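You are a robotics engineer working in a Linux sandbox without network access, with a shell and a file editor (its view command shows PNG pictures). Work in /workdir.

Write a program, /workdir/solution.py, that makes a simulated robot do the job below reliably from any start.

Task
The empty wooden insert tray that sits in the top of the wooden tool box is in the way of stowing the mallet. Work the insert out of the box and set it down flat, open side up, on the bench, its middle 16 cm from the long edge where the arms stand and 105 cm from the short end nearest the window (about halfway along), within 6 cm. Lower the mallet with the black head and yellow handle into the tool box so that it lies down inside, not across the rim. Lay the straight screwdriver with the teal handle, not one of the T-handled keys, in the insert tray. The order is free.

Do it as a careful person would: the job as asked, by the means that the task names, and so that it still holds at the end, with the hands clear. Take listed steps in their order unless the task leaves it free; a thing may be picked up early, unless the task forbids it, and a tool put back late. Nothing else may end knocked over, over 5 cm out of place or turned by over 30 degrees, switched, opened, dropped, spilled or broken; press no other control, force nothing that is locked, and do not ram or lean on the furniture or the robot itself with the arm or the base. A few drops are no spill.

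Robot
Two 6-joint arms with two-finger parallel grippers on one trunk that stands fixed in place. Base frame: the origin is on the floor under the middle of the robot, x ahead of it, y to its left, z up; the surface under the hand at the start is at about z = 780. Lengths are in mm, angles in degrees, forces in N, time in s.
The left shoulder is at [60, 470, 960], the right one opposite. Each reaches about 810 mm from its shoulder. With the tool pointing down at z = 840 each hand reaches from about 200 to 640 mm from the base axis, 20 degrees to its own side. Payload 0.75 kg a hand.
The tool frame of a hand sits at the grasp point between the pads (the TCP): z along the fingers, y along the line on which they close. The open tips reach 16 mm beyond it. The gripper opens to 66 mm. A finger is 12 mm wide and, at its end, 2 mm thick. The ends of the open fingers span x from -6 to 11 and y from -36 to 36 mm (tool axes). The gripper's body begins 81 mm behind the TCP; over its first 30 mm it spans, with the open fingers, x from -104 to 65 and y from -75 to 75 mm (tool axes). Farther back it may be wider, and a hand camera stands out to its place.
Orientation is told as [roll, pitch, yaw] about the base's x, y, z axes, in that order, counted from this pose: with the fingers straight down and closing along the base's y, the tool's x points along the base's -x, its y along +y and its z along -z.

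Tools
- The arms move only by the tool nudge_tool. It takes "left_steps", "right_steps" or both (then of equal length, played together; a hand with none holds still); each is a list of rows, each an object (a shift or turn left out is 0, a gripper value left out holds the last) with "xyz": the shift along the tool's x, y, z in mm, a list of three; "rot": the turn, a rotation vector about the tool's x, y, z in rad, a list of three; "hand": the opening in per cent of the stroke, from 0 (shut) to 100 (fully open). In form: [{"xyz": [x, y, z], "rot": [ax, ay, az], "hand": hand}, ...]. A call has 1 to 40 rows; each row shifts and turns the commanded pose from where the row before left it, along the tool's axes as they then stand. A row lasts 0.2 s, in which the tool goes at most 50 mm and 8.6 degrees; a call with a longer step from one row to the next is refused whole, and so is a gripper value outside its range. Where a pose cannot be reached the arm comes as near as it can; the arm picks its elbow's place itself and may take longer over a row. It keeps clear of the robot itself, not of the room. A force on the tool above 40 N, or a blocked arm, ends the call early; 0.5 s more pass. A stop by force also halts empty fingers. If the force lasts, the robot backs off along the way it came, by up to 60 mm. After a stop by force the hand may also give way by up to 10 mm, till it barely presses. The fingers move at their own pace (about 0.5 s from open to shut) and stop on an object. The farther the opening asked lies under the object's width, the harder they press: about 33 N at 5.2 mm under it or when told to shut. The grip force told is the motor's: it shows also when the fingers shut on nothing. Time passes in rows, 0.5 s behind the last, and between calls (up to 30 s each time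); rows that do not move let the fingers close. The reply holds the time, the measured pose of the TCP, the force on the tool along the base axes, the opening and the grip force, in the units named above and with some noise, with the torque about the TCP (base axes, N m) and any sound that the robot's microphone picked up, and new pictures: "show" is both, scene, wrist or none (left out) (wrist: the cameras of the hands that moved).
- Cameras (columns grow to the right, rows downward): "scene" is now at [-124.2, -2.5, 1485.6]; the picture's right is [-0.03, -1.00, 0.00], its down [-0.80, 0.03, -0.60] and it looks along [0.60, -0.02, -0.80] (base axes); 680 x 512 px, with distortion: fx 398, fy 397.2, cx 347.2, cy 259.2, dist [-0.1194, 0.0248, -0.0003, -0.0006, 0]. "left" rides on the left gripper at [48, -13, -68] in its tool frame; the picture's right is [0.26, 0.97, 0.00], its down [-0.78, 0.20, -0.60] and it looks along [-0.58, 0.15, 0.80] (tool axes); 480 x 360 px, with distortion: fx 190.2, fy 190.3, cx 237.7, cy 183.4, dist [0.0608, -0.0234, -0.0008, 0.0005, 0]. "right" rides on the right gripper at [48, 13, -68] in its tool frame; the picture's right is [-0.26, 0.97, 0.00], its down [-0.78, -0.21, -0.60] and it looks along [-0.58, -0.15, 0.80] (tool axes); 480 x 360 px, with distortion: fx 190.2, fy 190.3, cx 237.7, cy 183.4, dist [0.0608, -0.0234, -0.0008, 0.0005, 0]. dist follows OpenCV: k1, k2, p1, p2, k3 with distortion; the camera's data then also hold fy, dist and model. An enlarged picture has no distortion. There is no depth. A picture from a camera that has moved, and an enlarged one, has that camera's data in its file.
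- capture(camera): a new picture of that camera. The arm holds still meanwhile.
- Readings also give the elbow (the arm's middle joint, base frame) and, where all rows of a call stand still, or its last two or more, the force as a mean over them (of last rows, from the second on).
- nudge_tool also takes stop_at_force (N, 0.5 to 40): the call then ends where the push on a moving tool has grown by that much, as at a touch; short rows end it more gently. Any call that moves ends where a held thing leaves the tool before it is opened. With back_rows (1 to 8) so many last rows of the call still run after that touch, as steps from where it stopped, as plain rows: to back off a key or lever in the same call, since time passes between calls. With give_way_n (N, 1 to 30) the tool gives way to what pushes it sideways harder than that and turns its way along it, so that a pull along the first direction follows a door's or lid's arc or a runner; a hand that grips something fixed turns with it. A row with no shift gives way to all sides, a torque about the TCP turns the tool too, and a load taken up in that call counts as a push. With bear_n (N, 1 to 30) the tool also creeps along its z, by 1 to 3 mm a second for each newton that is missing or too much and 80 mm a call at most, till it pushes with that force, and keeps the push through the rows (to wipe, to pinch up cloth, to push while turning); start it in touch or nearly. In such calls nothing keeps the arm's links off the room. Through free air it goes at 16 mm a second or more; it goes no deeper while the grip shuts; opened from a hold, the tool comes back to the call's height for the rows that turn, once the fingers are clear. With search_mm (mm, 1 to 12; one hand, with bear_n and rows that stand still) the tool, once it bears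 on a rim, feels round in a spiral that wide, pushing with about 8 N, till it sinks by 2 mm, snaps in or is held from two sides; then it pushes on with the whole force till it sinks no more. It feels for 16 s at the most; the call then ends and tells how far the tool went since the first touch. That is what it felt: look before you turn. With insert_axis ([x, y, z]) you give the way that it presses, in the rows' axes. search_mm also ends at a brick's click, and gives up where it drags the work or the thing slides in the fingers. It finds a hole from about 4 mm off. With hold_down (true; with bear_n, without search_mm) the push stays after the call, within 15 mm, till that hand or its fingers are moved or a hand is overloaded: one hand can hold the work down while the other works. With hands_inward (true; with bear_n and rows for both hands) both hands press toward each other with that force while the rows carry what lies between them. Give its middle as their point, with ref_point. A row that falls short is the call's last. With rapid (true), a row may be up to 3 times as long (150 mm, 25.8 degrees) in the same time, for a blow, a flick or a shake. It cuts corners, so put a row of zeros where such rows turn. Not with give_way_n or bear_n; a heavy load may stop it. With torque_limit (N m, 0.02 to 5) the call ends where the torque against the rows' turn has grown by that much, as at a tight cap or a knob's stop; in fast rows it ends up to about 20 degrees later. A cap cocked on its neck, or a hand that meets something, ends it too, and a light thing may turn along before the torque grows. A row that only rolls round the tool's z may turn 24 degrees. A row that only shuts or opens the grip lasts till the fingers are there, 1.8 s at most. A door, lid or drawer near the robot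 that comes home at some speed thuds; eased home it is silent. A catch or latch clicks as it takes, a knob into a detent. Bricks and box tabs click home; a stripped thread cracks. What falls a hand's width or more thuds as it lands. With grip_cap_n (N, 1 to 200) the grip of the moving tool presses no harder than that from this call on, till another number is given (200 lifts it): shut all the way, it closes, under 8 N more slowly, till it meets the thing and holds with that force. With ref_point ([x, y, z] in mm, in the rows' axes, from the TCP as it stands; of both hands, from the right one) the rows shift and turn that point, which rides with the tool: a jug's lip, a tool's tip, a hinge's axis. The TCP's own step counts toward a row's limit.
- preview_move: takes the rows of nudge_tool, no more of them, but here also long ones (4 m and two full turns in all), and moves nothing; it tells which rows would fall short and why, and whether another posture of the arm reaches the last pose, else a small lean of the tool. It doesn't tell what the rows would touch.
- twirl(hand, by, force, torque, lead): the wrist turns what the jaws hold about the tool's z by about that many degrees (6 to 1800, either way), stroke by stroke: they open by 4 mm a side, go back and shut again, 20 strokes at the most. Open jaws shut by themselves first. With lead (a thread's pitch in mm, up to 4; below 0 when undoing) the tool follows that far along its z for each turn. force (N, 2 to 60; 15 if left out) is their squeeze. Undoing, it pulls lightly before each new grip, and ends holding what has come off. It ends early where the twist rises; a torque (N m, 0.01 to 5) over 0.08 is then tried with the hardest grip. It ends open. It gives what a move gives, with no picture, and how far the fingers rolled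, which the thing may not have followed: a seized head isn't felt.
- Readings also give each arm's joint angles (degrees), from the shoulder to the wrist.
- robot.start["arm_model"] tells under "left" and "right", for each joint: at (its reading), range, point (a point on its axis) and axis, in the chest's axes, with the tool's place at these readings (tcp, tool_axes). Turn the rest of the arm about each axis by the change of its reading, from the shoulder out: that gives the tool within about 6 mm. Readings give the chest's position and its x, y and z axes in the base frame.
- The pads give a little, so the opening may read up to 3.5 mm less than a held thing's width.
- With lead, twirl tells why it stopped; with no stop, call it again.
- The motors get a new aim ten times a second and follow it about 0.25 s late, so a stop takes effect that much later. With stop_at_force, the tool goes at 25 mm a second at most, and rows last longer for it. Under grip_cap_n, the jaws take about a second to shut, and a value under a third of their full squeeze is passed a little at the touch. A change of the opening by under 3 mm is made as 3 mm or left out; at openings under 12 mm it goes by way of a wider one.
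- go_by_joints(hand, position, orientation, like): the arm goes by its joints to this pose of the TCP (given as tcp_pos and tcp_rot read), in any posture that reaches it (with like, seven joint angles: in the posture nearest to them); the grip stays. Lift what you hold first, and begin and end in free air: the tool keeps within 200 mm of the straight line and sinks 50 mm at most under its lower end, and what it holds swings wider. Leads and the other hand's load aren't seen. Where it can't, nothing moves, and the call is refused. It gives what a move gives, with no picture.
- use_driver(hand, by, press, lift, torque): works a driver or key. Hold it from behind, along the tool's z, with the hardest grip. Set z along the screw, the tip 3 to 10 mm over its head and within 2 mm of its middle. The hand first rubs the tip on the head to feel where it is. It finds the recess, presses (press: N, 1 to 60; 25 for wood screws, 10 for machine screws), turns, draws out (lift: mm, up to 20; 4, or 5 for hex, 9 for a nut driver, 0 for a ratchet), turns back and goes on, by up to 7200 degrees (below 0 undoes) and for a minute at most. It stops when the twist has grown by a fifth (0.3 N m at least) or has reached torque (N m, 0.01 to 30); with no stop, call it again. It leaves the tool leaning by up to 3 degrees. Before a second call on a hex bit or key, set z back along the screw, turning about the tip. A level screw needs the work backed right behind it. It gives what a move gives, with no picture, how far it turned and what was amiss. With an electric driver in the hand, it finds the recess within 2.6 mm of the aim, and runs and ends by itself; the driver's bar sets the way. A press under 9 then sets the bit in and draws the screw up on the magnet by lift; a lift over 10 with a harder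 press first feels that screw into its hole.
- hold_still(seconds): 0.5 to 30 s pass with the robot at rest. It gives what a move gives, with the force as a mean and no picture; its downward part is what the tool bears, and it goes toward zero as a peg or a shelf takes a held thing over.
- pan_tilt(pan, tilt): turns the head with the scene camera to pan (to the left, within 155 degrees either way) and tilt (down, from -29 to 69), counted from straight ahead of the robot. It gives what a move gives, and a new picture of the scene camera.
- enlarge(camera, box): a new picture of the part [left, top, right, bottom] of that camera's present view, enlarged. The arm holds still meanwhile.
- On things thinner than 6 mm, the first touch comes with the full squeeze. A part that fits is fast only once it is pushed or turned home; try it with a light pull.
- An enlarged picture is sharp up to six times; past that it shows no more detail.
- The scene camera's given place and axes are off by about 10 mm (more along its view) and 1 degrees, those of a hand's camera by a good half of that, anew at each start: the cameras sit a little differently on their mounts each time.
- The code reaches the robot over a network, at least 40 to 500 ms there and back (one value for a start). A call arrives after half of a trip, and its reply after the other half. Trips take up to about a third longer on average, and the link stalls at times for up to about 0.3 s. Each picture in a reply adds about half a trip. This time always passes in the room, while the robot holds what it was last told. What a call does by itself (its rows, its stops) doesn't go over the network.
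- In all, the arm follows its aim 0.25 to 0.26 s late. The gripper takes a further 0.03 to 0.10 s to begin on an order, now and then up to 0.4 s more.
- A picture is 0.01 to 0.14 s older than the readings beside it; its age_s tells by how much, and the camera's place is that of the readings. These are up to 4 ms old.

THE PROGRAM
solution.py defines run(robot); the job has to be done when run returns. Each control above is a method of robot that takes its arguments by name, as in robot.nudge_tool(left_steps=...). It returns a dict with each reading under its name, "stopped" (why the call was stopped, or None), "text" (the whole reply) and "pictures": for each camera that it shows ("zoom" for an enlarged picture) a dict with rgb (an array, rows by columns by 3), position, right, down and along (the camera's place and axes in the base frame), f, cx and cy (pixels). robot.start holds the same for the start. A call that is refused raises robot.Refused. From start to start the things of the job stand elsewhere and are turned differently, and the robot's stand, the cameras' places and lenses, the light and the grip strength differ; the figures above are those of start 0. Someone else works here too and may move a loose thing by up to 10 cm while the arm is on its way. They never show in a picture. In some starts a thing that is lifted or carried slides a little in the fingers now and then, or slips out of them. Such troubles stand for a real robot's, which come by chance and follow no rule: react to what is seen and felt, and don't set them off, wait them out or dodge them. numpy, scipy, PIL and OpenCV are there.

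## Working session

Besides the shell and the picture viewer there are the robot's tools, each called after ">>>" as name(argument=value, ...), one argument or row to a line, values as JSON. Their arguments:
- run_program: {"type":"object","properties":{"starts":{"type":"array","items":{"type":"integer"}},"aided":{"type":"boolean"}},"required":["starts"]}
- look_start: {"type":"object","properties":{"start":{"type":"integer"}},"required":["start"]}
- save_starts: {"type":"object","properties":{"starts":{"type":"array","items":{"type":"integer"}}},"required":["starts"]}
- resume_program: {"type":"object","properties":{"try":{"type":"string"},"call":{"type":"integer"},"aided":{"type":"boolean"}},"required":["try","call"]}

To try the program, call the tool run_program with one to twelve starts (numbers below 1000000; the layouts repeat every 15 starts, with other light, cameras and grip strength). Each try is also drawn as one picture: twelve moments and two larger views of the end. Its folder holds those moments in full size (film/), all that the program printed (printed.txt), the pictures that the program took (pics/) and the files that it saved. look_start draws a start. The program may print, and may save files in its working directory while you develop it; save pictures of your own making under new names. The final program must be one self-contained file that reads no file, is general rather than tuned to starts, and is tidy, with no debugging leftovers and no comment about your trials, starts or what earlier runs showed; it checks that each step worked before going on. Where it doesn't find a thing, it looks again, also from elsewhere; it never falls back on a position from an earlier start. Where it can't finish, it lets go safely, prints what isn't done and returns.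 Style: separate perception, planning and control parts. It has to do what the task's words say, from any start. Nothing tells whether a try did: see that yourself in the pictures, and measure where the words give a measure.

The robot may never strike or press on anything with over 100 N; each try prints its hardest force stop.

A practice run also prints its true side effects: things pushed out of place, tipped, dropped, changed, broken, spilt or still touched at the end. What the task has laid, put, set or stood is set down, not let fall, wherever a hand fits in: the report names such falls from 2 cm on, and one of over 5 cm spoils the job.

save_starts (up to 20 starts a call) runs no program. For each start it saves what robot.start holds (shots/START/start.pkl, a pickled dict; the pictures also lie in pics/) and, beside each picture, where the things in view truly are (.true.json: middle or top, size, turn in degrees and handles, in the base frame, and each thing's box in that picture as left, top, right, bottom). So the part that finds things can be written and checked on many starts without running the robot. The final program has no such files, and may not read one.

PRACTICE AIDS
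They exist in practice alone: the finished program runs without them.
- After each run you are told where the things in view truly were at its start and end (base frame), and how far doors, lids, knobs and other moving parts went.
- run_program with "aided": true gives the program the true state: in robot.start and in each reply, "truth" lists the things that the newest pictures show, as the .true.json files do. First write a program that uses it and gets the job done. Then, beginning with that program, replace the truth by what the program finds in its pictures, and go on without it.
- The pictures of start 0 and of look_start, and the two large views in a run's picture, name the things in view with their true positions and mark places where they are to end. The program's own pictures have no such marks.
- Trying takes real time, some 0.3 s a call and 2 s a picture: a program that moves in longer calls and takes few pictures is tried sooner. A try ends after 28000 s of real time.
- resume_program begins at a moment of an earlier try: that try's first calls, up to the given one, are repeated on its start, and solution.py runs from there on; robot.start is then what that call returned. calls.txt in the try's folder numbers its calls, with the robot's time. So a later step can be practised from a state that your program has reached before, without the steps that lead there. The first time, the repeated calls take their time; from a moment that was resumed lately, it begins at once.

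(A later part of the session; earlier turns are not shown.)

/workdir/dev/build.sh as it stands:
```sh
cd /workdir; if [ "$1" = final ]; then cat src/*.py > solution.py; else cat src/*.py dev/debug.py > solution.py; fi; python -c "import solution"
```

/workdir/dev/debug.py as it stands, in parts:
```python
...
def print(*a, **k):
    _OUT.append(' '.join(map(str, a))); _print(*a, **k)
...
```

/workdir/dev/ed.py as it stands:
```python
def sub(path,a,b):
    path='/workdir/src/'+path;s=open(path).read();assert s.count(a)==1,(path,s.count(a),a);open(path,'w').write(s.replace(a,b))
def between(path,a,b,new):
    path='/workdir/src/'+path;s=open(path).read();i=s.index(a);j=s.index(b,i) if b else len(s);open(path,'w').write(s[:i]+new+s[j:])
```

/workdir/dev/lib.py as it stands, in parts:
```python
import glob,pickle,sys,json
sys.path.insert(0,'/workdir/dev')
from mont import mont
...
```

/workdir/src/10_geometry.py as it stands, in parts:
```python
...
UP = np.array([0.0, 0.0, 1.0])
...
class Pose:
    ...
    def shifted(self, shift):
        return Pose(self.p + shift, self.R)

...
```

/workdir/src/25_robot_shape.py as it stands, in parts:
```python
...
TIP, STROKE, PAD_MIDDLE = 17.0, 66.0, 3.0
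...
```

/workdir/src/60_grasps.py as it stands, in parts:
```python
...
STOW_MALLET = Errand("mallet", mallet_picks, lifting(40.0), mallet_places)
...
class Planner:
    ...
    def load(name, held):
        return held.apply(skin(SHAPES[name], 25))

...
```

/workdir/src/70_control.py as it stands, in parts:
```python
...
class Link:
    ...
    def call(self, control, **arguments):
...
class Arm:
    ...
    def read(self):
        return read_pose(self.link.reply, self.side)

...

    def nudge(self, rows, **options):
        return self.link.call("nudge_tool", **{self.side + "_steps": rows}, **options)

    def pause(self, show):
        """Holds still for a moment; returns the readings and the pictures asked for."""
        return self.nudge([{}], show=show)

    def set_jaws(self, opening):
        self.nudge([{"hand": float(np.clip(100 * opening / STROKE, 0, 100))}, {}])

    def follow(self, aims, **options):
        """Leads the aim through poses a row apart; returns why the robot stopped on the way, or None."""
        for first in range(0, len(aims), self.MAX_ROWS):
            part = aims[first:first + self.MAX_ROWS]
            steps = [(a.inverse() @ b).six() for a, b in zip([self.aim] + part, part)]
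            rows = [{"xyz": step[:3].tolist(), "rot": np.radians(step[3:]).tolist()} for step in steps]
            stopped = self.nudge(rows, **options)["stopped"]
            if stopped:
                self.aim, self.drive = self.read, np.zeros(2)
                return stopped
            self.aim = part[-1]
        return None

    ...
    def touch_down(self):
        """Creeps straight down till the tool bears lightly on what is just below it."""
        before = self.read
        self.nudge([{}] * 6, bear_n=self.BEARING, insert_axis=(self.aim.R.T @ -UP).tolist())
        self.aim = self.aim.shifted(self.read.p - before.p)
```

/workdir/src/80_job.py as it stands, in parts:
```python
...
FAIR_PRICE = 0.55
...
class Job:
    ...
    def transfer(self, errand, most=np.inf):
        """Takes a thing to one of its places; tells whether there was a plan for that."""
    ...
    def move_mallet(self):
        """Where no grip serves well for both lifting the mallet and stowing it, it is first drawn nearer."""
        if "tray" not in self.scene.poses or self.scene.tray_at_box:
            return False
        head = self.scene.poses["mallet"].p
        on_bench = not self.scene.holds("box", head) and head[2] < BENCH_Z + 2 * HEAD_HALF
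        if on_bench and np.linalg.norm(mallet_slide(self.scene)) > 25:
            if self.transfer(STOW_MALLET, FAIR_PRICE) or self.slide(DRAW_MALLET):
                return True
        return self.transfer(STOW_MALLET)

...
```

View /workdir/runs/035_start312/film.png

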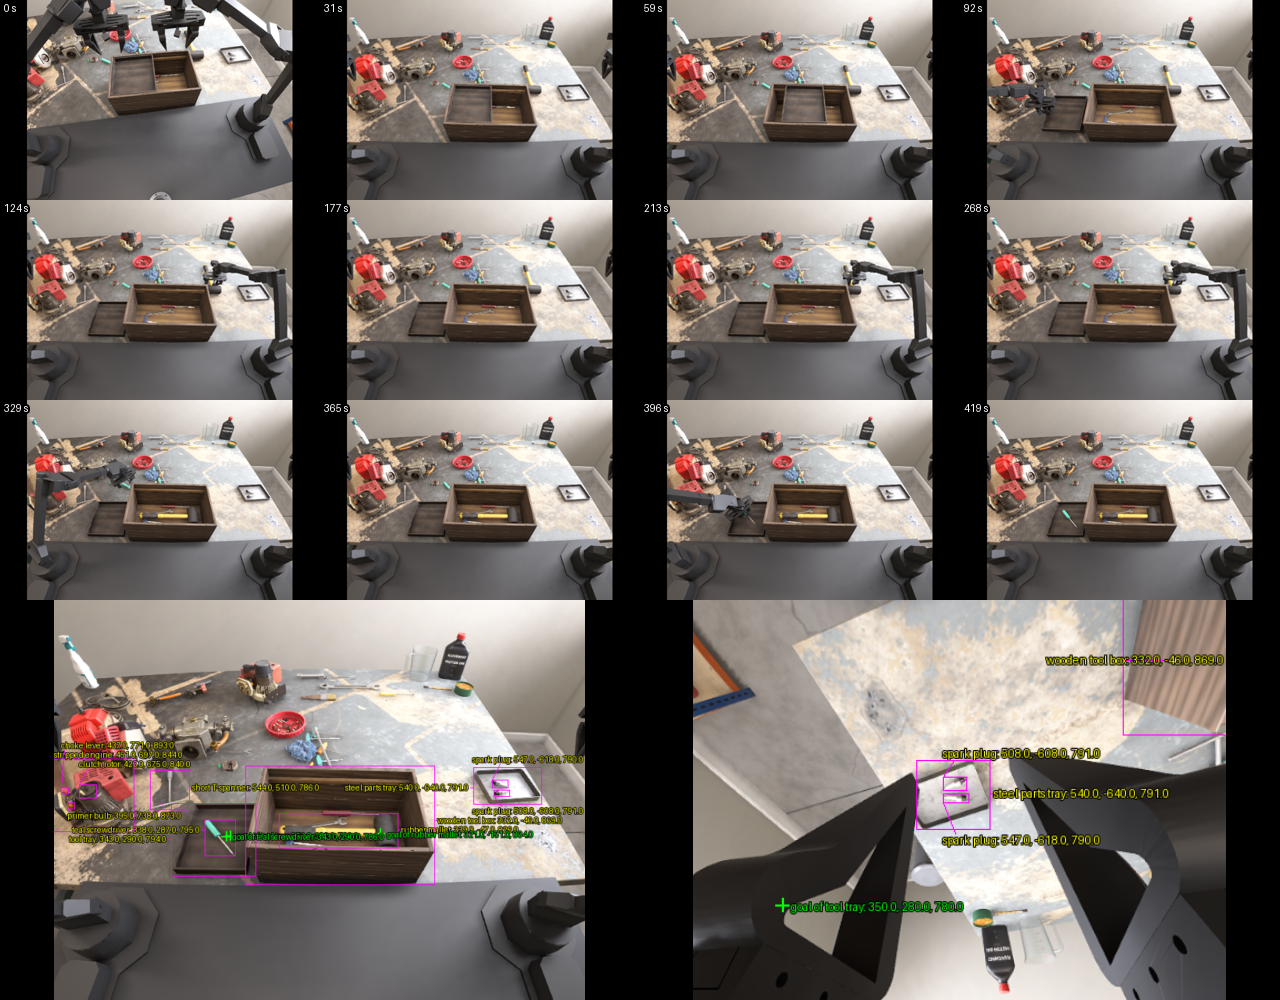

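```bash
cd /workdir && grep -n "" runs/035_start312/dbg.txt | sed -n '/screwdriver_pick/,$p' | head -32 | cut -c1-200; echo; grep -n "" runs/035_start300/dbg.txt | sed -n '/mallet_pick/,$p' | head -14 | cut -c1-200; echo;  grep -n "" runs/035_start310/dbg.txt | sed -n '/screwdriver_pick/,$p' | head -24 | cut -c1-200
```

```text
111:[143] pick l screwdriver_pick 0.21 [589.3 232.7 802.1] x-137 t22>-166
112:[146] move2 l [567.2 227.3 857.6] x-137 t22>-166 off [ 1.6 -0.8 -3.6] 0.3 lead [ 5.4 -5.5 23. ] F [ 3. -1. -6.] w 66.0
113:[147] locate screwdriver True [608.4 236.5 789. ] -125.7
114:[149] move1 l [588.9 229.1 835.4] x-137 t22>-166 off [-3.1 -0. 0.3] 0.0 lead [ 3.8 -3.2 0.1] F [-18. 9. 3.] w 36.1
115:[151] feel 0.5 l [602.1 232.4 802.1] x-137 t22>-166 off [-1.2 -0.3 -0. ] 0.3 lead [ 4.2 -1.9 0.4] F [-18. 9. 3.] w 36.1
116:[152] touch [602.8 231.3 801.8] F [-16. 7. 10.]
117:[153] STOP row 1 (left hand): passed its limit at 40 N (the readings are from after the
118:[153] jaws 0 -> 19.8 F [ 5. -3. 1.] grip 0.1 dz 1.6
119:[154] move1 l [602.1 232.4 848.1] x-137 t22>-166 off [-0.8 -0.3 3.1] 0.4 lead [ 8.6 -4.1 20.9] F [-1. 1. -9.] w 20.0
120:[155] locate tray True [333. 287.6 780. ] 0.6
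121:[156] held screwdriver [ 8.5 -0.5 12.6] d [ 0.2 -0.2 -0.6] hand [-0. -0. 0. -0. -0. -0.] tilt 0.6
122:[156] route screwdriver [[601, 232, 852], [601, 232, 852], [479, 272, 852], [356, 312, 852], [356, 312, 848]]
123:[157] move4 l [356.2 311.9 847.6] x-130 t22>-159 off [-1.9 0.8 3.3] 0.7 lead [ 2.5 0.7 -2.8] F [ 7. -6. 1.] w 20.0
124:[158] hand l [-3.1 -0.1 -6.9] [-0.3 1.5 -1. ]
125:[158] locate tray True [333.2 287.9 780. ] 0.4
126:[159] held screwdriver [ 8.4 -0.3 13.3] d [ 0.2 -0.5 -1. ] hand [ 0. 0. 0. 0. -0. -0.] tilt 1.0
127:[161] move1 l [356.6 312. 848.3] x-129 t23>-157 off [0.4 1. 1.2] 0.5 lead [ 3.5 2.4 -1.8] F [ 6. -8. -1.] w 20.0
128:[163] feel -6.1 l [356.6 312. 808.3] x-129 t23>-157 off [ 0.8 1.5 -6.2] 0.4 lead [ 0.6 2.1 -8.1] F [ 2. -2. 6.] w 20.0
129:[165] move1 l [356.6 312. 848.3] x-129 t23>-157 off [ 2.3 -1.9 -1.1] 0.3 lead [ 7. -3.2 5.9] F [ -0. 2. -10.] w 38.1
130:[166] hand l [-3.8 -2.2 -6.2] [ 0.9 1.5 -1.2]
131:[166] locate screwdriver False [362.7 317.8 795. ] -134.6
132:[167] move2 l [ 299.9 520. 1149.9] x180 t0>-180 off [-4.7 0.3 -1.6] 1.2 lead [10.5 0.2 1.8] F [ -9. -2. -12.] w 38.1
133:[168] locate tray True [333. 287.7 780. ] 0.4
134:[169] locate mallet True [ 319.7 -174. 832.8] 88.3
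135:[170] locate screwdriver False [362.7 317.8 795. ] -134.6
136:[171] locate screwdriver True [599.4 233.6 789. ] -141.6
137:[171] pick l screwdriver_pick 0.17 [592. 230.7 802.1] x-138 t22>-167
138:[173] move2 l [569.8 225.6 857.6] x-138 t22>-167 off [ 2.5 1.8 -1.8] 2.0 lead [ 6.1 -4. -6.2] F [-16. 9. 1.] w 66.0
139:[174] locate screwdriver True [601.1 228.3 789. ] -140.7
140:[176] move1 l [580.5 222. 835.4] x-137 t22>-166 off [-1.5 0.6 -0.9] 0.5 lead [ 5.3 -4.2 -5.4] F [-16. 10. 2.] w 36.1
141:[178] feel 0.2 l [593.7 225.2 802.1] x-137 t22>-166 off [-0.5 -1. -0.1] 0.1 lead [ 6.7 -0.6 -5.5] F [-16. 8. 4.] w 36.1
142:[179] touch [595.3 223.5 794.7] F [-12. 5. 12.]

50:[63] pick r mallet_pick 0.24 [ 554.3 -345.7 800.9] x-161 t20>-161 (3s)
51:[65] move2 r [ 531.7 -353.5 866.7] x-161 t20>-161 off [-5.6 1.8 -4.7] 1.1 lead [7.3 0.2 1.2] F [-14. -2. 2.] w 65.5
52:[66] byhand mallet True [-4.2 4.3 12. ] [ 3.9 -2. -2.2] [ 604.5 -312.3 809. ] -159.0
53:[68] move1 r [ 548.1 -333.9 832.9] x-159 t20>-159 off [-1.1 -1.6 -1.1] 0.5 lead [6.5 2. 2.2] F [-14. -5. 3.] w 61.4
54:[70] STOP row 6 (right hand): changed l
55:[72] STOP row 2 (right hand): passed its limit at 40 N (the readings are from after the
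56:[73] feel 9.4 r [ 559.6 -329.5 799.1] x-159 t20>-159 off [-1. -1.1 9.8] 0.8 lead [-1.2 -0.2 0. ] F [11. 2. 4.] w 61.4
57:[74] touch [ 558.7 -330.5 808.8] F [-1. -0. 12.]
58:[75] jaws 0 -> 19.2 F [2. 3. 9.] grip 33.3 dz 2.3
59:[77] move1 r [ 559.6 -329.5 839.1] x-159 t20>-159 off [ 0.2 -0.5 -0.5] 0.5 lead [ 9.2 2.3 34.3] F [ 1. -0. -15.] w 19.2
60:[79] held mallet [39.2 -1.6 1.4] d [-1.1 3.9 0.9] hand [0. 0. 0. 0. 0. 0.] tilt 6.6
61:[79] route mallet [[560, -330, 839], [560, -330, 1047], [453, -221, 1047], [346, -112, 1047], [346, -112, 1027]]
62:[80] move4 r [ 345.8 -111.8 1026.8] x89 t7>-80 off [ 4.7 -0.7 6.7] 2.0 lead [-1.8 0.1 10.9] F [6. 5. 1.] w 19.2
63:[81] hand r [-3.8 3.7 2.9] [ 4.1 -0.6 -2.3]

93:[113] pick l screwdriver_pick 0.48 [681.5 228.8 801.8] x-178 t41>162
94:[116] move2 l [644. 240.8 847.1] x-178 t41>162 off [ 1.8 -1.1 -3.3] 0.2 lead [ 5.6 -6.6 28.2] F [ 1. -0. -8.] w 65.9
95:[117] locate screwdriver True [785.6 249.7 789. ] -172.9
96:Trying again: the screwdriver has moved.
97:[118] move2 l [ 300. 520.2 1149.9] x180 t0>-180 off [ 4.4 -4.8 8.6] 1.8 lead [-4.7 0. 6.9] F [ 2. -1. -8.] w 65.9
98:[119] locate tray True [390.4 328. 780. ] 0.3
99:[120] locate mallet False [ 396.8 -151.6 831.5] 93.9
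100:[121] locate screwdriver True [772.1 252.3 789. ] -173.2
101:[121] pick l screwdriver_pick 1.40 [740.7 253.4 803.8] x-159 t43>167
102:[124] move2 l [700.7 263. 847.5] x-159 t43>167 off [ 0.7 1.6 -4.4] 0.2 lead [ 5.5 -6.5 35.4] F [ 4. -2. -8.] w 65.9
103:[125] locate screwdriver True [790.2 249.9 789. ] -172.7
104:[128] move1 l [734.7 256.2 830. ] x-158 t43>167 off [0.5 0.1 0. ] 0.3 lead [ 1. -3.7 2.1] F [-30. 9. 4.] w 35.5
105:[130] STOP row 2 (left hand): changed li
106:[132] feel 2.9 l [758.8 250.7 803.8] x-158 t43>167 off [-3.5 -1.6 1.2] 0.3 lead [ 0.9 2.8 -17. ] F [-22. 7. 5.] w 35.5
107:[133] touch [756.9 248.4 804.7] F [ 3. -2. 6.]
108:[134] jaws 0 -> 16.3 F [ 5. -2. 5.] grip 33.9 dz 1.8
109:[135] move1 l [758.8 250.7 849.8] x-158 t43>167 off [ -3.2 0.8 -13.3] 1.0 lead [ 9.7 -0.5 30.7] F [-2. -1. -9.] w 16.3
110:[136] locate tray True [390.5 327.9 780. ] 0.1
111:[137] held screwdriver [30.9 -6.8 19.6] d [-0.5 0.8 1.3] hand [ 0. -0. -0. 0. 0. 0.] tilt 0.7
112:[137] route screwdriver [[755, 251, 837], [755, 251, 855], [574, 296, 855], [394, 341, 855], [394, 341, 855]]
113:[138] move4 l [393.5 340.5 854.6] x-121 t43>-157 off [2.3 4.4 6.9] 1.0 lead [ 1.7 -1.8 3.8] F [12. -7. -9.] w 16.3
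114:[139] hand l [-4.6 -2.5 0.4] [-1.8 1. 2.1]
115:[139] locate tray True [390.9 327.9 780. ] 0.1
116:[140] held screwdriver [32.5 -6.8 20.1] d [0.1 1.1 0.1] hand [ 0. 0. -0. 0. -0. 0.] tilt 2.1
```

```bash
cd /workdir && grep -n "" runs/035_start312/dbg.txt | sed -n '/mallet_pick/,/screwdriver_pick/p' | grep -v "locate tray\|locate screw\|STOP\|move2" | cut -c1-170 | head -48; grep -h "mallet_pick" -A12 runs/03*/dbg.txt | grep -h "held mallet" | awk '{print $4}' | tr -d '[' | sort -n | awk '{a[int($1/3)*3]++} END {for (k in a) print k, a[k]}' | sort -n
```

```text
50:[57] pick r mallet_pick 0.46 [ 608.1 -345.3 798.1] x179 t15>179 (3s)
52:[60] byhand mallet True [1.3 3.8 1.6] [-4.5 0.6 2.8] [ 550.2 -346.5 809. ] -2.3
53:[62] move1 r [ 603.8 -348.7 833.5] x178 t15>178 off [-0.8 0.4 -0.5] 0.6 lead [ 3.5 -1.5 -1.6] F [-19. -4. 3.] w 61.6
54:[64] feel 2.5 r [ 613.1 -349. 798.8] x178 t15>178 off [-0.5 0.8 2.4] 0.3 lead [ 3.8 -2.1 -3.2] F [-22. -4. 8.] w 61.8
55:[65] touch [ 613.3 -348.2 801.1] F [-21. -3. 10.]
56:[66] jaws 0 -> 19.4 F [-5. -3. 11.] grip 22.8 dz -0.7
57:[68] move1 r [ 613.1 -349. 838.8] x178 t15>178 off [0.1 1.8 0.2] 0.5 lead [10.7 0.3 36.4] F [ -1. 0. -14.] w 19.4
58:[70] held mallet [63.4 0.2 -3. ] d [ -0.7 -16.8 -0.5] hand [ 4.5 2.3 -2.9 -0.3 0.2 -0.9] tilt 13.1
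60:[76] feel 9.5 r [ 608.6 -344.6 790. ] x179 t14>179 off [ 2.8 -0.5 9.7] 0.8 lead [-2.6 -1.1 0. ] F [23. 5. -0.] w 19.4
61:[78] move1 r [ 611.4 -345.1 859.7] x179 t15>179 off [-3.3 -4. 1.7] 0.5 lead [ 5.7 -0.5 18.4] F [-2. 0. -8.] w 45.3
62:Trying again: the mallet could not be carried to its place in this grip.
65:[81] locate mallet True [ 547. -343.3 808.4] -1.3 (6s)
67:[82] pick r mallet_pick 0.51 [ 609.9 -344.7 798.1] x179 t15>179 (12s)
69:[85] byhand mallet True [-3. 7.3 1.3] [-4.8 0.6 3.8] [ 547.2 -344.4 809. ] -1.3 (6s)
70:[87] move1 r [ 600.9 -345.7 833.5] x179 t15>179 off [-3.2 -0.2 -1.1] 0.8 lead [ -3.8 -2. -11.4] F [4. 2. 6.] w 62.0
71:[89] feel 1.4 r [ 610.2 -345.9 798.8] x179 t15>179 off [2.2 1.4 2.3] 0.6 lead [-0.6 -1.2 -9. ] F [-9. -2. 6.] w 62.0
72:[90] touch [ 612.7 -344.5 800.8] F [-9. -0. 10.]
73:[91] jaws 0 -> 19.4 F [-13. -4. 8.] grip 23.1 dz -0.7
74:[93] move1 r [ 610.2 -345.9 838.8] x179 t15>179 off [ 0.5 3.6 -0.5] 0.4 lead [ 8.3 0.2 32. ] F [ -0. 0. -14.] w 19.6
75:[95] held mallet [65.2 -0.3 -4.4] d [ 1.1 -18.7 0.2] hand [ 1.4 1.5 -4.4 0. 0.1 0.1] tilt 15.5
79:[105] feel 11.5 r [ 608.8 -341.3 790. ] x179 t15>179 off [-1.5 -1.6 12.4] 1.4 lead [ 3.2 0.7 -0.1] F [-21. -4. -1.] w 19.4
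80:[107] move1 r [ 607.3 -342.9 862.4] x178 t13>177 off [9.3 2. 6.5] 1.2 lead [ 5.1 0.9 19.2] F [-4. -1. -8.] w 45.3
81:Trying again: the mallet could not be carried to its place in this grip.
84:[110] locate mallet True [ 542.9 -342.6 808.4] -1.9 (6s)
86:[111] pick r mallet_pick 0.50 [ 605.8 -344.7 798.1] x178 t15>178 (8s)
88:[114] byhand mallet True [-5.1 9.3 1.5] [-4.7 0.6 3.7] [ 540.6 -341.7 809. ] -2.1 (7s)
89:[116] move1 r [ 594.2 -343.7 833.5] x178 t15>178 off [-3. -0.2 -0.3] 1.0 lead [ -2.7 0.1 -11.6] F [5. 1. 5.] w 62.0
91:[118] feel 2.3 r [ 603.5 -344. 798.8] x178 t15>178 off [0.6 1. 2.7] 0.2 lead [0. 0. 0.] F [-7. -1. -2.] w 61.8
92:[119] touch [ 604.5 -343.1 801.2] F [-5. -0. 13.]
93:[120] jaws 0 -> 19.4 F [-3. -3. 11.] grip 23.2 dz -0.9
94:[122] move1 r [ 603.5 -344. 838.8] x178 t15>178 off [0.4 2.9 0.7] 0.5 lead [ 9.1 0.9 41.3] F [ 6. 1. -12.] w 19.4
95:[124] held mallet [64.3 -0.2 -4.5] d [ 0.7 -14. 0.2] hand [-0.6 0.6 -5. -0. -0. -0. ] tilt 10.7
96:[124] route mallet [[604, -341, 845], [552, -353, 987], [431, -286, 1104], [317, -112, 1008]] (4s)
97:[125] move3 r [ 317.5 -111.9 1007.5] x-91 t4>-102 off [ 3. -0.2 10.5] 1.9 lead [ 2.5 2.9 13.5] F [-12. -15. -10.] w 19.4
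98:[127] held mallet [64.2 -0.3 -5.5] d [ 0.4 -1. 0.1] hand [ -4.9 5.1 -11.4 -0. -1.2 -0. ] tilt 1.8
99:[128] move1 r [ 317.7 -111.7 1006.5] x-91 t3>-112 off [-1. -0.1 -0.4] 0.4 lead [ 0.6 -0. 8. ] F [1. 2. 2.] w 19.4
100:[130] feel 0.7 r [ 317.7 -112. 855.2] x-91 t1>-149 off [ 2.8 -1. 0.7] 0.5 lead [-3.7 0.6 7.8] F [3. 3. 2.] w 19.4
101:[131] move1 r [ 317.7 -112. 855.2] x-91 t1>-149 off [ 0.3 0.1 -1. ] 0.5 lead [-3.6 1.7 8.8] F [ 0. -1. 0.] w 19.4
103:[136] feel 17.9 r [ 317.7 -112. 810.2] x-91 t1>179 off [ 2.7 2.8 18.1] 0.2 lead [-0.5 -0.1 0.5] F [ 2. 3. -0.] w 19.4
104:[138] move1 r [ 317.7 -111.7 1006.5] x-91 t3>-112 off [1.8 3.8 3.5] 0.3 lead [ 1.2 0.3 12.7] F [ -1. -0. -10.] w 45.3
105:[139] hand r [-7.5 19.7 12.9] [-4.1 1.1 4. ]
106:[139] byhand mallet True [-7.5 19.7 12.9] [-4.1 1.1 4. ] [ 315.2 -177.3 833.1] 89.7
107:[140] move1 r [ 299.9 -520. 1149.9] x180 t0>-180 off [ 1.4 -2. 1.3] 1.9 lead [4.7 0.2 1.9] F [ -9. 4. -11.] w 45.3
109:[142] locate mallet True [ 319.6 -174. 832.8] 88.2
111:[143] pick l screwdriver_pick 0.21 [589.3 232.7 802.1] x-137 t22>-166
0 10
39 1
42 1
45 2
48 6
51 3
54 17
57 30
60 5
63 9
66 8
69 1
72 1
84 1
```

```bash
cd /workdir && cat > /tmp/e3.py <<'EOF'
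import sys; sys.path.insert(0,'/workdir/dev')
from ed import *
sub('70_control.py', '''    def nudge(self, rows, **options):
        return self.link.call("nudge_tool", **{self.side + "_steps": rows}, **options)
''', '''    def nudge(self, rows, **options):
        """Plays some rows. After a stop the robot aims at where the tool is."""
        reply = self.link.call("nudge_tool", **{self.side + "_steps": rows}, **options)
        if reply["stopped"]:
            self.aim, self.drive = self.read, np.zeros(2)
        return reply
''')
sub('70_control.py', '''    def set_jaws(self, opening):
        self.nudge([{"hand": float(np.clip(100 * opening / STROKE, 0, 100))}, {}])
''', '''    def set_jaws(self, opening):
        """A stop by force halts the fingers on their way, so the order is then given again."""
        for _ in range(3):
            if not self.nudge([{"hand": float(np.clip(100 * opening / STROKE, 0, 100))}, {}])["stopped"]:
                return
''')
sub('70_control.py', '''            if stopped:
                self.aim, self.drive = self.read, np.zeros(2)
                return stopped
''', '''            if stopped:
                return stopped
''')
sub('70_control.py', '''        self.nudge([{}] * 6, bear_n=self.BEARING, insert_axis=(self.aim.R.T @ -UP).tolist())
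        self.aim = self.aim.shifted(self.read.p - before.p)
''', '''        if not self.nudge([{}] * 6, bear_n=self.BEARING, insert_axis=(self.aim.R.T @ -UP).tolist())["stopped"]:
            self.aim = self.aim.shifted(self.read.p - before.p)
''')
sub('80_job.py', '''        """Where no grip serves well for both lifting the mallet and stowing it, it is first drawn nearer."""''',
'''        """Where no grip serves well for both lifting and stowing, the mallet is first drawn nearer; sooner after a setback."""''')
sub('80_job.py', '''self.transfer(STOW_MALLET, FAIR_PRICE) or''', '''self.transfer(STOW_MALLET, FAIR_PRICE / (1 + self.setbacks["mallet"])) or''')
EOF
python /tmp/e3.py; python - <<'EOF'
import pickle,glob,collections
c=collections.Counter()
for d in sorted(glob.glob('/workdir/runs/03[0-5]*'))[-30:]:
    try: L=pickle.load(open(d+'/log.pkl','rb'))['log']
    except Exception as e: continue
    for ctl,k,r in L:
        if 'bear_n' in k: c['bear', (r['stopped'] or '')[:60]]+=1
        elif ctl=='nudge_tool':
            rows=k.get('left_steps') or k.get('right_steps')
            if 'hand' in rows[0]: c['jaws', (r['stopped'] or '')[:60]]+=1
            elif rows==[{}]: c['pause', (r['stopped'] or '')[:60]]+=1
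print(c)
EOF
```

```text
Counter({('jaws', ''): 859, ('pause', ''): 597, ('bear', ''): 160, ('pause', 'stopped in row 1 (left hand): the held thing left the tool; '): 2, ('jaws', 'stopped in row 1 (left hand): the force on the tool passed i'): 2})
```

```bash
cd /workdir && sh dev/build.sh && cp -r src backup/src_036 && echo ok
```

```text
ok
```

>>> run_program(
  starts=[305,306,307,308,309,327,342,315,325,326],
)

```text
start 305: the program ran to its end; ended at 232 s after 126 calls; force stops 0; side effects: none; picture: runs/036_start305/film.png
truly, at the start (base frame, mm): tool tray middle [333.0, 65.0, 942.0], turned -90.0 degrees; stone workbench top [800.0, 340.0, 780.0], turned -90.0 degrees; rubber mallet middle [575.0, -387.0, 809.0], turned -12.0 degrees; wooden tool box middle [340.0, -24.0, 869.0], turned -90.0 degrees; teal screwdriver middle [529.0, 300.0, 789.0], turned -115.0 degrees; tool tray top [333.0, 65.0, 934.0], turned -90.0 degrees; adjustable spanner middle [252.0, -89.0, 798.0], turned -89.0 degrees; long T-handle hex key middle [317.0, 46.0, 795.0], turned -96.0 degrees; long red screwdriver middle [428.0, -82.0, 800.0], turned -91.0 degrees; 13 mm spanner middle [387.0, 30.0, 794.0], turned -78.0 degrees
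truly, at the end (base frame, mm): tool tray middle [337.0, 322.0, 794.0], turned -89.0 degrees; stone workbench top [800.0, 340.0, 780.0], turned -90.0 degrees; rubber mallet middle [334.0, -24.0, 826.0], turned -81.0 degrees; wooden tool box middle [340.0, -24.0, 869.0], turned -90.0 degrees; teal screwdriver middle [336.0, 316.0, 795.0], turned -135.0 degrees; tool tray top [337.0, 322.0, 786.0], turned -89.0 degrees; clutch rotor middle [425.0, 725.0, 840.0], turned to -0.0 degrees (shut 0.0, open 360.0); primer bulb middle [395.0, 788.0, 873.0], slid to -0.0 (shut 0.0, open 6.0); stripped engine middle [451.0, 747.0, 844.0], turned -90.0 degrees; choke lever middle [437.0, 821.0, 893.0], turned to 0.0 degrees (shut 0.0, open 60.0); spark plug middle [508.0, -558.0, 791.0], turned -78.0 degrees; short T-spanner middle [544.0, 560.0, 786.0], turned 18.0 degrees; spark plug middle [547.0, -568.0, 790.0], turned -107.0 degrees; steel parts tray middle [540.0, -590.0, 791.0], turned -86.0 degrees
truly, parts that move: clutch rotor turns from 0 (shut) to 360 (open) degrees: -0 at the start, -0 to -0 on the way, -0 at the end; primer bulb slides from 0 (shut) to 6 (open) mm: -0 at the start, -0 to -0 on the way, -0 at the end; choke lever turns from 0 (shut) to 60 (open) degrees: 0 at the start, 0 to 0 on the way, 0 at the end; clutch drum turns from 0 (shut) to 360 (open) degrees: 0 at the start, 0 to 0 on the way, 0 at the end
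Done.

start 306: the program ran to its end; ended at 283 s after 145 calls; force stops 0; side effects: none; picture: runs/036_start306/film.png
truly, at the start (base frame, mm): tool tray middle [390.0, 69.0, 942.0], turned -90.0 degrees; stone workbench top [850.0, 340.0, 780.0], turned -90.0 degrees; rubber mallet middle [516.0, -342.0, 809.0], turned 15.0 degrees; wooden tool box middle [397.0, -20.0, 869.0], turned -90.0 degrees; teal screwdriver middle [618.0, 233.0, 789.0], turned -147.0 degrees; tool tray top [390.0, 69.0, 934.0], turned -90.0 degrees; adjustable spanner middle [309.0, -85.0, 798.0], turned -89.0 degrees; 13 mm spanner middle [444.0, 34.0, 794.0], turned -78.0 degrees; long red screwdriver middle [485.0, -78.0, 800.0], turned -91.0 degrees
truly, at the end (base frame, mm): tool tray middle [390.0, 333.0, 794.0], turned -90.0 degrees; stone workbench top [850.0, 340.0, 780.0], turned -90.0 degrees; rubber mallet middle [393.0, -19.0, 826.0], turned -90.0 degrees; wooden tool box middle [397.0, -20.0, 869.0], turned -90.0 degrees; teal screwdriver middle [398.0, 329.0, 794.0], turned -133.0 degrees; tool tray top [390.0, 333.0, 786.0], turned -90.0 degrees; clutch rotor middle [475.0, 725.0, 840.0], turned to -0.0 degrees (shut 0.0, open 360.0); primer bulb middle [445.0, 787.0, 873.0], slid to -0.0 (shut 0.0, open 6.0); stripped engine middle [501.0, 747.0, 844.0], turned -90.0 degrees; choke lever middle [487.0, 821.0, 893.0], turned to 0.0 degrees (shut 0.0, open 60.0); spark plug middle [558.0, -559.0, 791.0], turned -78.0 degrees
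truly, parts that move: clutch rotor turns from 0 (shut) to 360 (open) degrees: -0 at the start, -0 to -0 on the way, -0 at the end; primer bulb slides from 0 (shut) to 6 (open) mm: -0 at the start, -0 to -0 on the way, -0 at the end; choke lever turns from 0 (shut) to 60 (open) degrees: 0 at the start, 0 to 0 on the way, 0 at the end; clutch drum turns from 0 (shut) to 360 (open) degrees: 0 at the start, 0 to 0 on the way, 0 at the end; clutch rotor turns from 0 (shut) to 360 (open) degrees: -0 at the start, -0 to -0 on the way, -0 at the end; clutch rotor turns from 0 (shut) to 360 (open) degrees: 0 at the start, 0 to 0 on the way, 0 at the end
Trying again: the screwdriver has slipped out.
Done.

start 307: the program ran to its end; ended at 269 s after 147 calls; force stops 0; side effects: none; picture: runs/036_start307/film.png
truly, at the start (base frame, mm): tool tray middle [440.0, 69.0, 942.0], turned -90.0 degrees; stone workbench top [900.0, 340.0, 780.0], turned -90.0 degrees; rubber mallet middle [570.0, -310.0, 809.0], turned -177.0 degrees; wooden tool box middle [447.0, -20.0, 869.0], turned -90.0 degrees; teal screwdriver middle [636.0, 349.0, 789.0], turned 68.0 degrees; tool tray top [440.0, 69.0, 934.0], turned -90.0 degrees; adjustable spanner middle [359.0, -85.0, 798.0], turned -89.0 degrees; 13 mm spanner middle [494.0, 34.0, 794.0], turned -78.0 degrees; long red screwdriver middle [535.0, -78.0, 800.0], turned -91.0 degrees
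truly, at the end (base frame, mm): tool tray middle [440.0, 327.0, 794.0], turned -90.0 degrees; stone workbench top [900.0, 340.0, 780.0], turned -90.0 degrees; rubber mallet middle [445.0, -21.0, 826.0], turned -85.0 degrees; wooden tool box middle [447.0, -20.0, 869.0], turned -90.0 degrees; teal screwdriver middle [441.0, 325.0, 795.0], turned 48.0 degrees; tool tray top [440.0, 327.0, 786.0], turned -90.0 degrees; primer bulb middle [495.0, 788.0, 873.0], slid to -0.0 (shut 0.0, open 6.0); clutch rotor middle [525.0, 725.0, 840.0], turned to -0.0 degrees (shut 0.0, open 360.0)
truly, parts that move: primer bulb slides from 0 (shut) to 6 (open) mm: -0 at the start, -0 to -0 on the way, -0 at the end; clutch rotor turns from 0 (shut) to 360 (open) degrees: -0 at the start, -0 to -0 on the way, -0 at the end; clutch drum turns from 0 (shut) to 360 (open) degrees: 0 at the start, 0 to 0 on the way, 0 at the end; choke lever turns from 0 (shut) to 60 (open) degrees: 0 at the start, 0 to 0 on the way, 0 at the end; clutch rotor turns from 0 (shut) to 360 (open) degrees: -0 at the start, -0 to -0 on the way, -0 at the end; clutch rotor turns from 0 (shut) to 360 (open) degrees: 0 at the start, 0 to 0 on the way, 0 at the end
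Trying again: the screwdriver is not where it was.
Done.

start 308: the program ran to its end; ended at 383 s after 160 calls; force stops 0; side effects: none; picture: runs/036_start308/film.png
truly, at the start (base frame, mm): tool tray middle [390.0, 119.0, 942.0], turned -90.0 degrees; stone workbench top [850.0, 390.0, 780.0], turned -90.0 degrees; rubber mallet middle [706.0, -123.0, 809.0], turned -173.0 degrees; wooden tool box middle [397.0, 30.0, 869.0], turned -90.0 degrees; teal screwdriver middle [575.0, 345.0, 789.0], turned -95.0 degrees; tool tray top [390.0, 119.0, 934.0], turned -90.0 degrees; 13 mm spanner middle [444.0, 84.0, 794.0], turned -78.0 degrees; adjustable spanner middle [309.0, -35.0, 798.0], turned -89.0 degrees; long red screwdriver middle [485.0, -28.0, 800.0], turned -91.0 degrees
truly, at the end (base frame, mm): tool tray middle [398.0, 376.0, 794.0], turned -90.0 degrees; stone workbench top [850.0, 390.0, 780.0], turned -90.0 degrees; rubber mallet middle [390.0, 26.0, 826.0], turned -86.0 degrees; wooden tool box middle [397.0, 30.0, 869.0], turned -90.0 degrees; teal screwdriver middle [395.0, 372.0, 795.0], turned -151.0 degrees; tool tray top [398.0, 376.0, 786.0], turned -90.0 degrees; spark plug middle [558.0, -508.0, 791.0], turned -78.0 degrees; clutch rotor middle [475.0, 775.0, 840.0], turned to -0.0 degrees (shut 0.0, open 360.0); primer bulb middle [445.0, 838.0, 873.0], slid to -0.0 (shut 0.0, open 6.0)
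truly, parts that move: primer bulb slides from 0 (shut) to 6 (open) mm: -0 at the start, -0 to -0 on the way, -0 at the end; clutch rotor turns from 0 (shut) to 360 (open) degrees: -0 at the start, -0 to -0 on the way, -0 at the end; clutch drum turns from 0 (shut) to 360 (open) degrees: 0 at the start, 0 to 0 on the way, 0 at the end; choke lever turns from 0 (shut) to 60 (open) degrees: 0 at the start, 0 to 0 on the way, 0 at the end
Done.

start 309: the program ran to its end; ended at 298 s after 154 calls; force stops 0; side effects: none; picture: runs/036_start309/film.png
truly, at the start (base frame, mm): tool tray middle [390.0, 69.0, 942.0], turned -90.0 degrees; stone workbench top [850.0, 340.0, 780.0], turned -90.0 degrees; rubber mallet middle [618.0, -320.0, 809.0], turned -170.0 degrees; wooden tool box middle [397.0, -20.0, 869.0], turned -90.0 degrees; teal screwdriver middle [681.0, 241.0, 789.0], turned -148.0 degrees; tool tray top [390.0, 69.0, 934.0], turned -90.0 degrees; adjustable spanner middle [309.0, -85.0, 798.0], turned -89.0 degrees; long T-handle hex key middle [374.0, 50.0, 795.0], turned -96.0 degrees; 13 mm spanner middle [444.0, 34.0, 794.0], turned -78.0 degrees; long red screwdriver middle [485.0, -78.0, 800.0], turned -91.0 degrees
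truly, at the end (base frame, mm): tool tray middle [396.0, 333.0, 794.0], turned -90.0 degrees; stone workbench top [850.0, 340.0, 780.0], turned -90.0 degrees; rubber mallet middle [387.0, -18.0, 826.0], turned -88.0 degrees; wooden tool box middle [397.0, -20.0, 869.0], turned -90.0 degrees; teal screwdriver middle [396.0, 335.0, 795.0], turned -135.0 degrees; tool tray top [396.0, 333.0, 786.0], turned -90.0 degrees; clutch rotor middle [475.0, 725.0, 840.0], turned to -0.0 degrees (shut 0.0, open 360.0); primer bulb middle [445.0, 788.0, 873.0], slid to -0.0 (shut 0.0, open 6.0); stripped engine middle [501.0, 747.0, 844.0], turned -90.0 degrees; choke lever middle [487.0, 821.0, 893.0], turned to 0.0 degrees (shut 0.0, open 60.0); spark plug middle [558.0, -558.0, 791.0], turned -78.0 degrees
truly, parts that move: clutch rotor turns from 0 (shut) to 360 (open) degrees: -0 at the start, -0 to -0 on the way, -0 at the end; primer bulb slides from 0 (shut) to 6 (open) mm: -0 at the start, -0 to -0 on the way, -0 at the end; choke lever turns from 0 (shut) to 60 (open) degrees: 0 at the start, 0 to 0 on the way, 0 at the end; clutch drum turns from 0 (shut) to 360 (open) degrees: 0 at the start, 0 to 0 on the way, 0 at the end; clutch rotor turns from 0 (shut) to 360 (open) degrees: -0 at the start, -0 to -0 on the way, -0 at the end; clutch rotor turns from 0 (shut) to 360 (open) degrees: 0 at the start, 0 to 0 on the way, 0 at the end
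Trying again: the mallet could not be carried to its place in this grip.
Done.

start 327: the program ran to its end; ended at 460 s after 214 calls; force stops 0; side effects: none; picture: runs/036_start327/film.png
truly, at the start (base frame, mm): tool tray middle [328.0, 42.0, 942.0], turned -92.0 degrees; stone workbench top [800.0, 290.0, 780.0], turned -90.0 degrees; rubber mallet middle [680.0, -351.0, 809.0], turned 178.0 degrees; wooden tool box middle [332.0, -47.0, 869.0], turned -92.0 degrees; teal screwdriver middle [586.0, 202.0, 789.0], turned -127.0 degrees; tool tray top [328.0, 42.0, 934.0], turned -92.0 degrees; adjustable spanner middle [242.0, -109.0, 798.0], turned -91.0 degrees; long T-handle hex key middle [311.0, 24.0, 795.0], turned -98.0 degrees; 13 mm spanner middle [381.0, 5.0, 794.0], turned -80.0 degrees; long red screwdriver middle [417.0, -108.0, 800.0], turned -93.0 degrees
truly, at the end (base frame, mm): tool tray middle [332.0, 284.0, 794.0], turned -93.0 degrees; stone workbench top [800.0, 290.0, 780.0], turned -90.0 degrees; rubber mallet middle [323.0, -46.0, 826.0], turned -91.0 degrees; wooden tool box middle [332.0, -47.0, 869.0], turned -92.0 degrees; teal screwdriver middle [331.0, 282.0, 794.0], turned -153.0 degrees; tool tray top [332.0, 284.0, 786.0], turned -93.0 degrees; primer bulb middle [395.0, 738.0, 873.0], slid to -0.0 (shut 0.0, open 6.0); clutch rotor middle [425.0, 675.0, 840.0], turned to -0.0 degrees (shut 0.0, open 360.0); stripped engine middle [451.0, 697.0, 844.0], turned -90.0 degrees; choke lever middle [437.0, 771.0, 893.0], turned to 0.0 degrees (shut 0.0, open 60.0); spark plug middle [508.0, -608.0, 791.0], turned -78.0 degrees; short T-spanner middle [544.0, 510.0, 786.0], turned 18.0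 degrees
truly, parts that move: primer bulb slides from 0 (shut) to 6 (open) mm: -0 at the start, -0 to -0 on the way, -0 at the end; clutch rotor turns from 0 (shut) to 360 (open) degrees: -0 at the start, -0 to -0 on the way, -0 at the end; choke lever turns from 0 (shut) to 60 (open) degrees: 0 at the start, 0 to 0 on the way, 0 at the end; clutch drum turns from 0 (shut) to 360 (open) degrees: 0 at the start, 0 to 0 on the way, 0 at the end; clutch rotor turns from 0 (shut) to 360 (open) degrees: -0 at the start, -0 to -0 on the way, -0 at the end; clutch rotor turns from 0 (shut) to 360 (open) degrees: 0 at the start, 0 to 0 on the way, 0 at the end
Trying again: the mallet could not be carried to its place in this grip.
Trying again: the mallet could not be carried to its place in this grip.
Trying again: the screwdriver has slipped out.
Done.

start 342: the program ran to its end; ended at 358 s after 147 calls; force stops 0; side effects: none; picture: runs/036_start342/film.png
truly, at the start (base frame, mm): tool tray middle [328.0, 42.0, 942.0], turned -92.0 degrees; stone workbench top [800.0, 290.0, 780.0], turned -90.0 degrees; rubber mallet middle [680.0, -351.0, 809.0], turned 178.0 degrees; wooden tool box middle [332.0, -47.0, 869.0], turned -92.0 degrees; teal screwdriver middle [586.0, 202.0, 789.0], turned -127.0 degrees; tool tray top [328.0, 42.0, 934.0], turned -92.0 degrees; adjustable spanner middle [242.0, -109.0, 798.0], turned -91.0 degrees; long T-handle hex key middle [311.0, 24.0, 795.0], turned -98.0 degrees; 13 mm spanner middle [381.0, 5.0, 794.0], turned -80.0 degrees; long red screwdriver middle [417.0, -108.0, 800.0], turned -93.0 degrees
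truly, at the end (base frame, mm): tool tray middle [345.0, 280.0, 794.0], turned -90.0 degrees; stone workbench top [800.0, 290.0, 780.0], turned -90.0 degrees; rubber mallet middle [322.0, -46.0, 826.0], turned -90.0 degrees; wooden tool box middle [332.0, -47.0, 869.0], turned -92.0 degrees; teal screwdriver middle [343.0, 274.0, 795.0], turned 166.0 degrees; tool tray top [345.0, 280.0, 786.0], turned -90.0 degrees; primer bulb middle [395.0, 738.0, 873.0], slid to -0.0 (shut 0.0, open 6.0); clutch rotor middle [425.0, 675.0, 840.0], turned to -0.0 degrees (shut 0.0, open 360.0); stripped engine middle [451.0, 697.0, 844.0], turned -90.0 degrees; choke lever middle [437.0, 771.0, 893.0], turned to 0.0 degrees (shut 0.0, open 60.0); spark plug middle [508.0, -608.0, 791.0], turned -78.0 degrees; short T-spanner middle [544.0, 510.0, 786.0], turned 18.0 degrees; spark plug middle [547.0, -618.0, 790.0], turned -107.0 degrees
truly, parts that move: primer bulb slides from 0 (shut) to 6 (open) mm: -0 at the start, -0 to -0 on the way, -0 at the end; clutch rotor turns from 0 (shut) to 360 (open) degrees: -0 at the start, -0 to -0 on the way, -0 at the end; choke lever turns from 0 (shut) to 60 (open) degrees: 0 at the start, 0 to 0 on the way, 0 at the end; clutch drum turns from 0 (shut) to 360 (open) degrees: 0 at the start, 0 to 0 on the way, 0 at the end
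Trying again: the mallet has moved.
Done.

start 315: the program ran to its end; ended at 247 s after 120 calls; force stops 0; side effects: none; picture: runs/036_start315/film.png
truly, at the start (base frame, mm): tool tray middle [340.0, 69.0, 942.0], turned -90.0 degrees; stone workbench top [800.0, 340.0, 780.0], turned -90.0 degrees; rubber mallet middle [480.0, -365.0, 809.0], turned 20.0 degrees; wooden tool box middle [347.0, -20.0, 869.0], turned -90.0 degrees; teal screwdriver middle [492.0, 334.0, 789.0], turned 89.0 degrees; tool tray top [340.0, 69.0, 934.0], turned -90.0 degrees; adjustable spanner middle [259.0, -85.0, 798.0], turned -89.0 degrees; long red screwdriver middle [435.0, -78.0, 800.0], turned -91.0 degrees; 13 mm spanner middle [394.0, 34.0, 794.0], turned -78.0 degrees
truly, at the end (base frame, mm): tool tray middle [338.0, 324.0, 794.0], turned -89.0 degrees; stone workbench top [800.0, 340.0, 780.0], turned -90.0 degrees; rubber mallet middle [344.0, -23.0, 826.0], turned -90.0 degrees; wooden tool box middle [347.0, -20.0, 869.0], turned -90.0 degrees; teal screwdriver middle [335.0, 324.0, 795.0], turned 136.0 degrees; tool tray top [338.0, 324.0, 786.0], turned -89.0 degrees; clutch rotor middle [425.0, 725.0, 840.0], turned to -0.0 degrees (shut 0.0, open 360.0); primer bulb middle [395.0, 788.0, 873.0], slid to -0.0 (shut 0.0, open 6.0); stripped engine middle [451.0, 747.0, 844.0], turned -90.0 degrees; choke lever middle [437.0, 821.0, 893.0], turned to 0.0 degrees (shut 0.0, open 60.0); spark plug middle [508.0, -558.0, 791.0], turned -78.0 degrees; short T-spanner middle [544.0, 560.0, 786.0], turned 18.0 degrees; spark plug middle [547.0, -568.0, 790.0], turned -107.0 degrees; steel parts tray middle [540.0, -590.0, 791.0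], turned -86.0 degrees
truly, parts that move: clutch rotor turns from 0 (shut) to 360 (open) degrees: -0 at the start, -0 to -0 on the way, -0 at the end; primer bulb slides from 0 (shut) to 6 (open) mm: -0 at the start, -0 to -0 on the way, -0 at the end; choke lever turns from 0 (shut) to 60 (open) degrees: 0 at the start, 0 to 0 on the way, 0 at the end; clutch drum turns from 0 (shut) to 360 (open) degrees: 0 at the start, 0 to 0 on the way, 0 at the end
Done.

start 325: the program ran to its end; ended at 250 s after 131 calls; force stops 0; side effects: none; picture: runs/036_start325/film.png
truly, at the start (base frame, mm): tool tray middle [390.0, 69.0, 942.0], turned -90.0 degrees; stone workbench top [850.0, 340.0, 780.0], turned -90.0 degrees; rubber mallet middle [582.0, -331.0, 809.0], turned 162.0 degrees; wooden tool box middle [397.0, -20.0, 869.0], turned -90.0 degrees; teal screwdriver middle [680.0, 226.0, 789.0], turned -175.0 degrees; tool tray top [390.0, 69.0, 934.0], turned -90.0 degrees; adjustable spanner middle [309.0, -85.0, 798.0], turned -89.0 degrees; 13 mm spanner middle [444.0, 34.0, 794.0], turned -78.0 degrees; long red screwdriver middle [485.0, -78.0, 800.0], turned -91.0 degrees
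truly, at the end (base frame, mm): tool tray middle [397.0, 328.0, 794.0], turned -89.0 degrees; stone workbench top [850.0, 340.0, 780.0], turned -90.0 degrees; rubber mallet middle [389.0, -21.0, 826.0], turned -88.0 degrees; wooden tool box middle [397.0, -20.0, 869.0], turned -90.0 degrees; teal screwdriver middle [380.0, 324.0, 795.0], turned -148.0 degrees; tool tray top [397.0, 328.0, 786.0], turned -89.0 degrees; clutch rotor middle [475.0, 725.0, 840.0], turned to -0.0 degrees (shut 0.0, open 360.0); primer bulb middle [445.0, 787.0, 873.0], slid to -0.0 (shut 0.0, open 6.0); stripped engine middle [501.0, 747.0, 844.0], turned -90.0 degrees; choke lever middle [487.0, 821.0, 893.0], turned to 0.0 degrees (shut 0.0, open 60.0)
truly, parts that move: clutch rotor turns from 0 (shut) to 360 (open) degrees: -0 at the start, -0 to -0 on the way, -0 at the end; primer bulb slides from 0 (shut) to 6 (open) mm: -0 at the start, -0 to -0 on the way, -0 at the end; choke lever turns from 0 (shut) to 60 (open) degrees: 0 at the start, 0 to 0 on the way, 0 at the end; clutch drum turns from 0 (shut) to 360 (open) degrees: 0 at the start, 0 to 0 on the way, 0 at the end; clutch rotor turns from 0 (shut) to 360 (open) degrees: -0 at the start, -0 to -0 on the way, -0 at the end; clutch rotor turns from 0 (shut) to 360 (open) degrees: 0 at the start, 0 to 0 on the way, 0 at the end
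Done.

start 326: the program ran to its end; ended at 325 s after 156 calls; force stops 0; side effects: none; picture: runs/036_start326/film.png
truly, at the start (base frame, mm): tool tray middle [440.0, 119.0, 942.0], turned -90.0 degrees; stone workbench top [900.0, 390.0, 780.0], turned -90.0 degrees; rubber mallet middle [607.0, -351.0, 809.0], turned -176.0 degrees; wooden tool box middle [447.0, 30.0, 869.0], turned -90.0 degrees; teal screwdriver middle [657.0, 307.0, 789.0], turned 105.0 degrees; tool tray top [440.0, 119.0, 934.0], turned -90.0 degrees; adjustable spanner middle [359.0, -35.0, 798.0], turned -89.0 degrees; long T-handle hex key middle [424.0, 100.0, 795.0], turned -96.0 degrees; 13 mm spanner middle [494.0, 84.0, 794.0], turned -78.0 degrees
truly, at the end (base frame, mm): tool tray middle [451.0, 382.0, 794.0], turned -90.0 degrees; stone workbench top [900.0, 390.0, 780.0], turned -90.0 degrees; rubber mallet middle [437.0, 30.0, 826.0], turned -84.0 degrees; wooden tool box middle [447.0, 30.0, 869.0], turned -90.0 degrees; teal screwdriver middle [460.0, 383.0, 795.0], turned 47.0 degrees; tool tray top [451.0, 382.0, 786.0], turned -90.0 degrees
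truly, parts that move: clutch drum turns from 0 (shut) to 360 (open) degrees: 0 at the start, 0 to 0 on the way, 0 at the end; clutch rotor turns from 0 (shut) to 360 (open) degrees: -0 at the start, -0 to -0 on the way, -0 at the end; primer bulb slides from 0 (shut) to 6 (open) mm: -0 at the start, -0 to -0 on the way, -0 at the end; choke lever turns from 0 (shut) to 60 (open) degrees: 0 at the start, 0 to 0 on the way, 0 at the end; clutch rotor turns from 0 (shut) to 360 (open) degrees: 0 at the start, 0 to 0 on the way, 0 at the end; clutch rotor turns from 0 (shut) to 360 (open) degrees: -0 at the start, -0 to -0 on the way, -0 at the end
Done.
```

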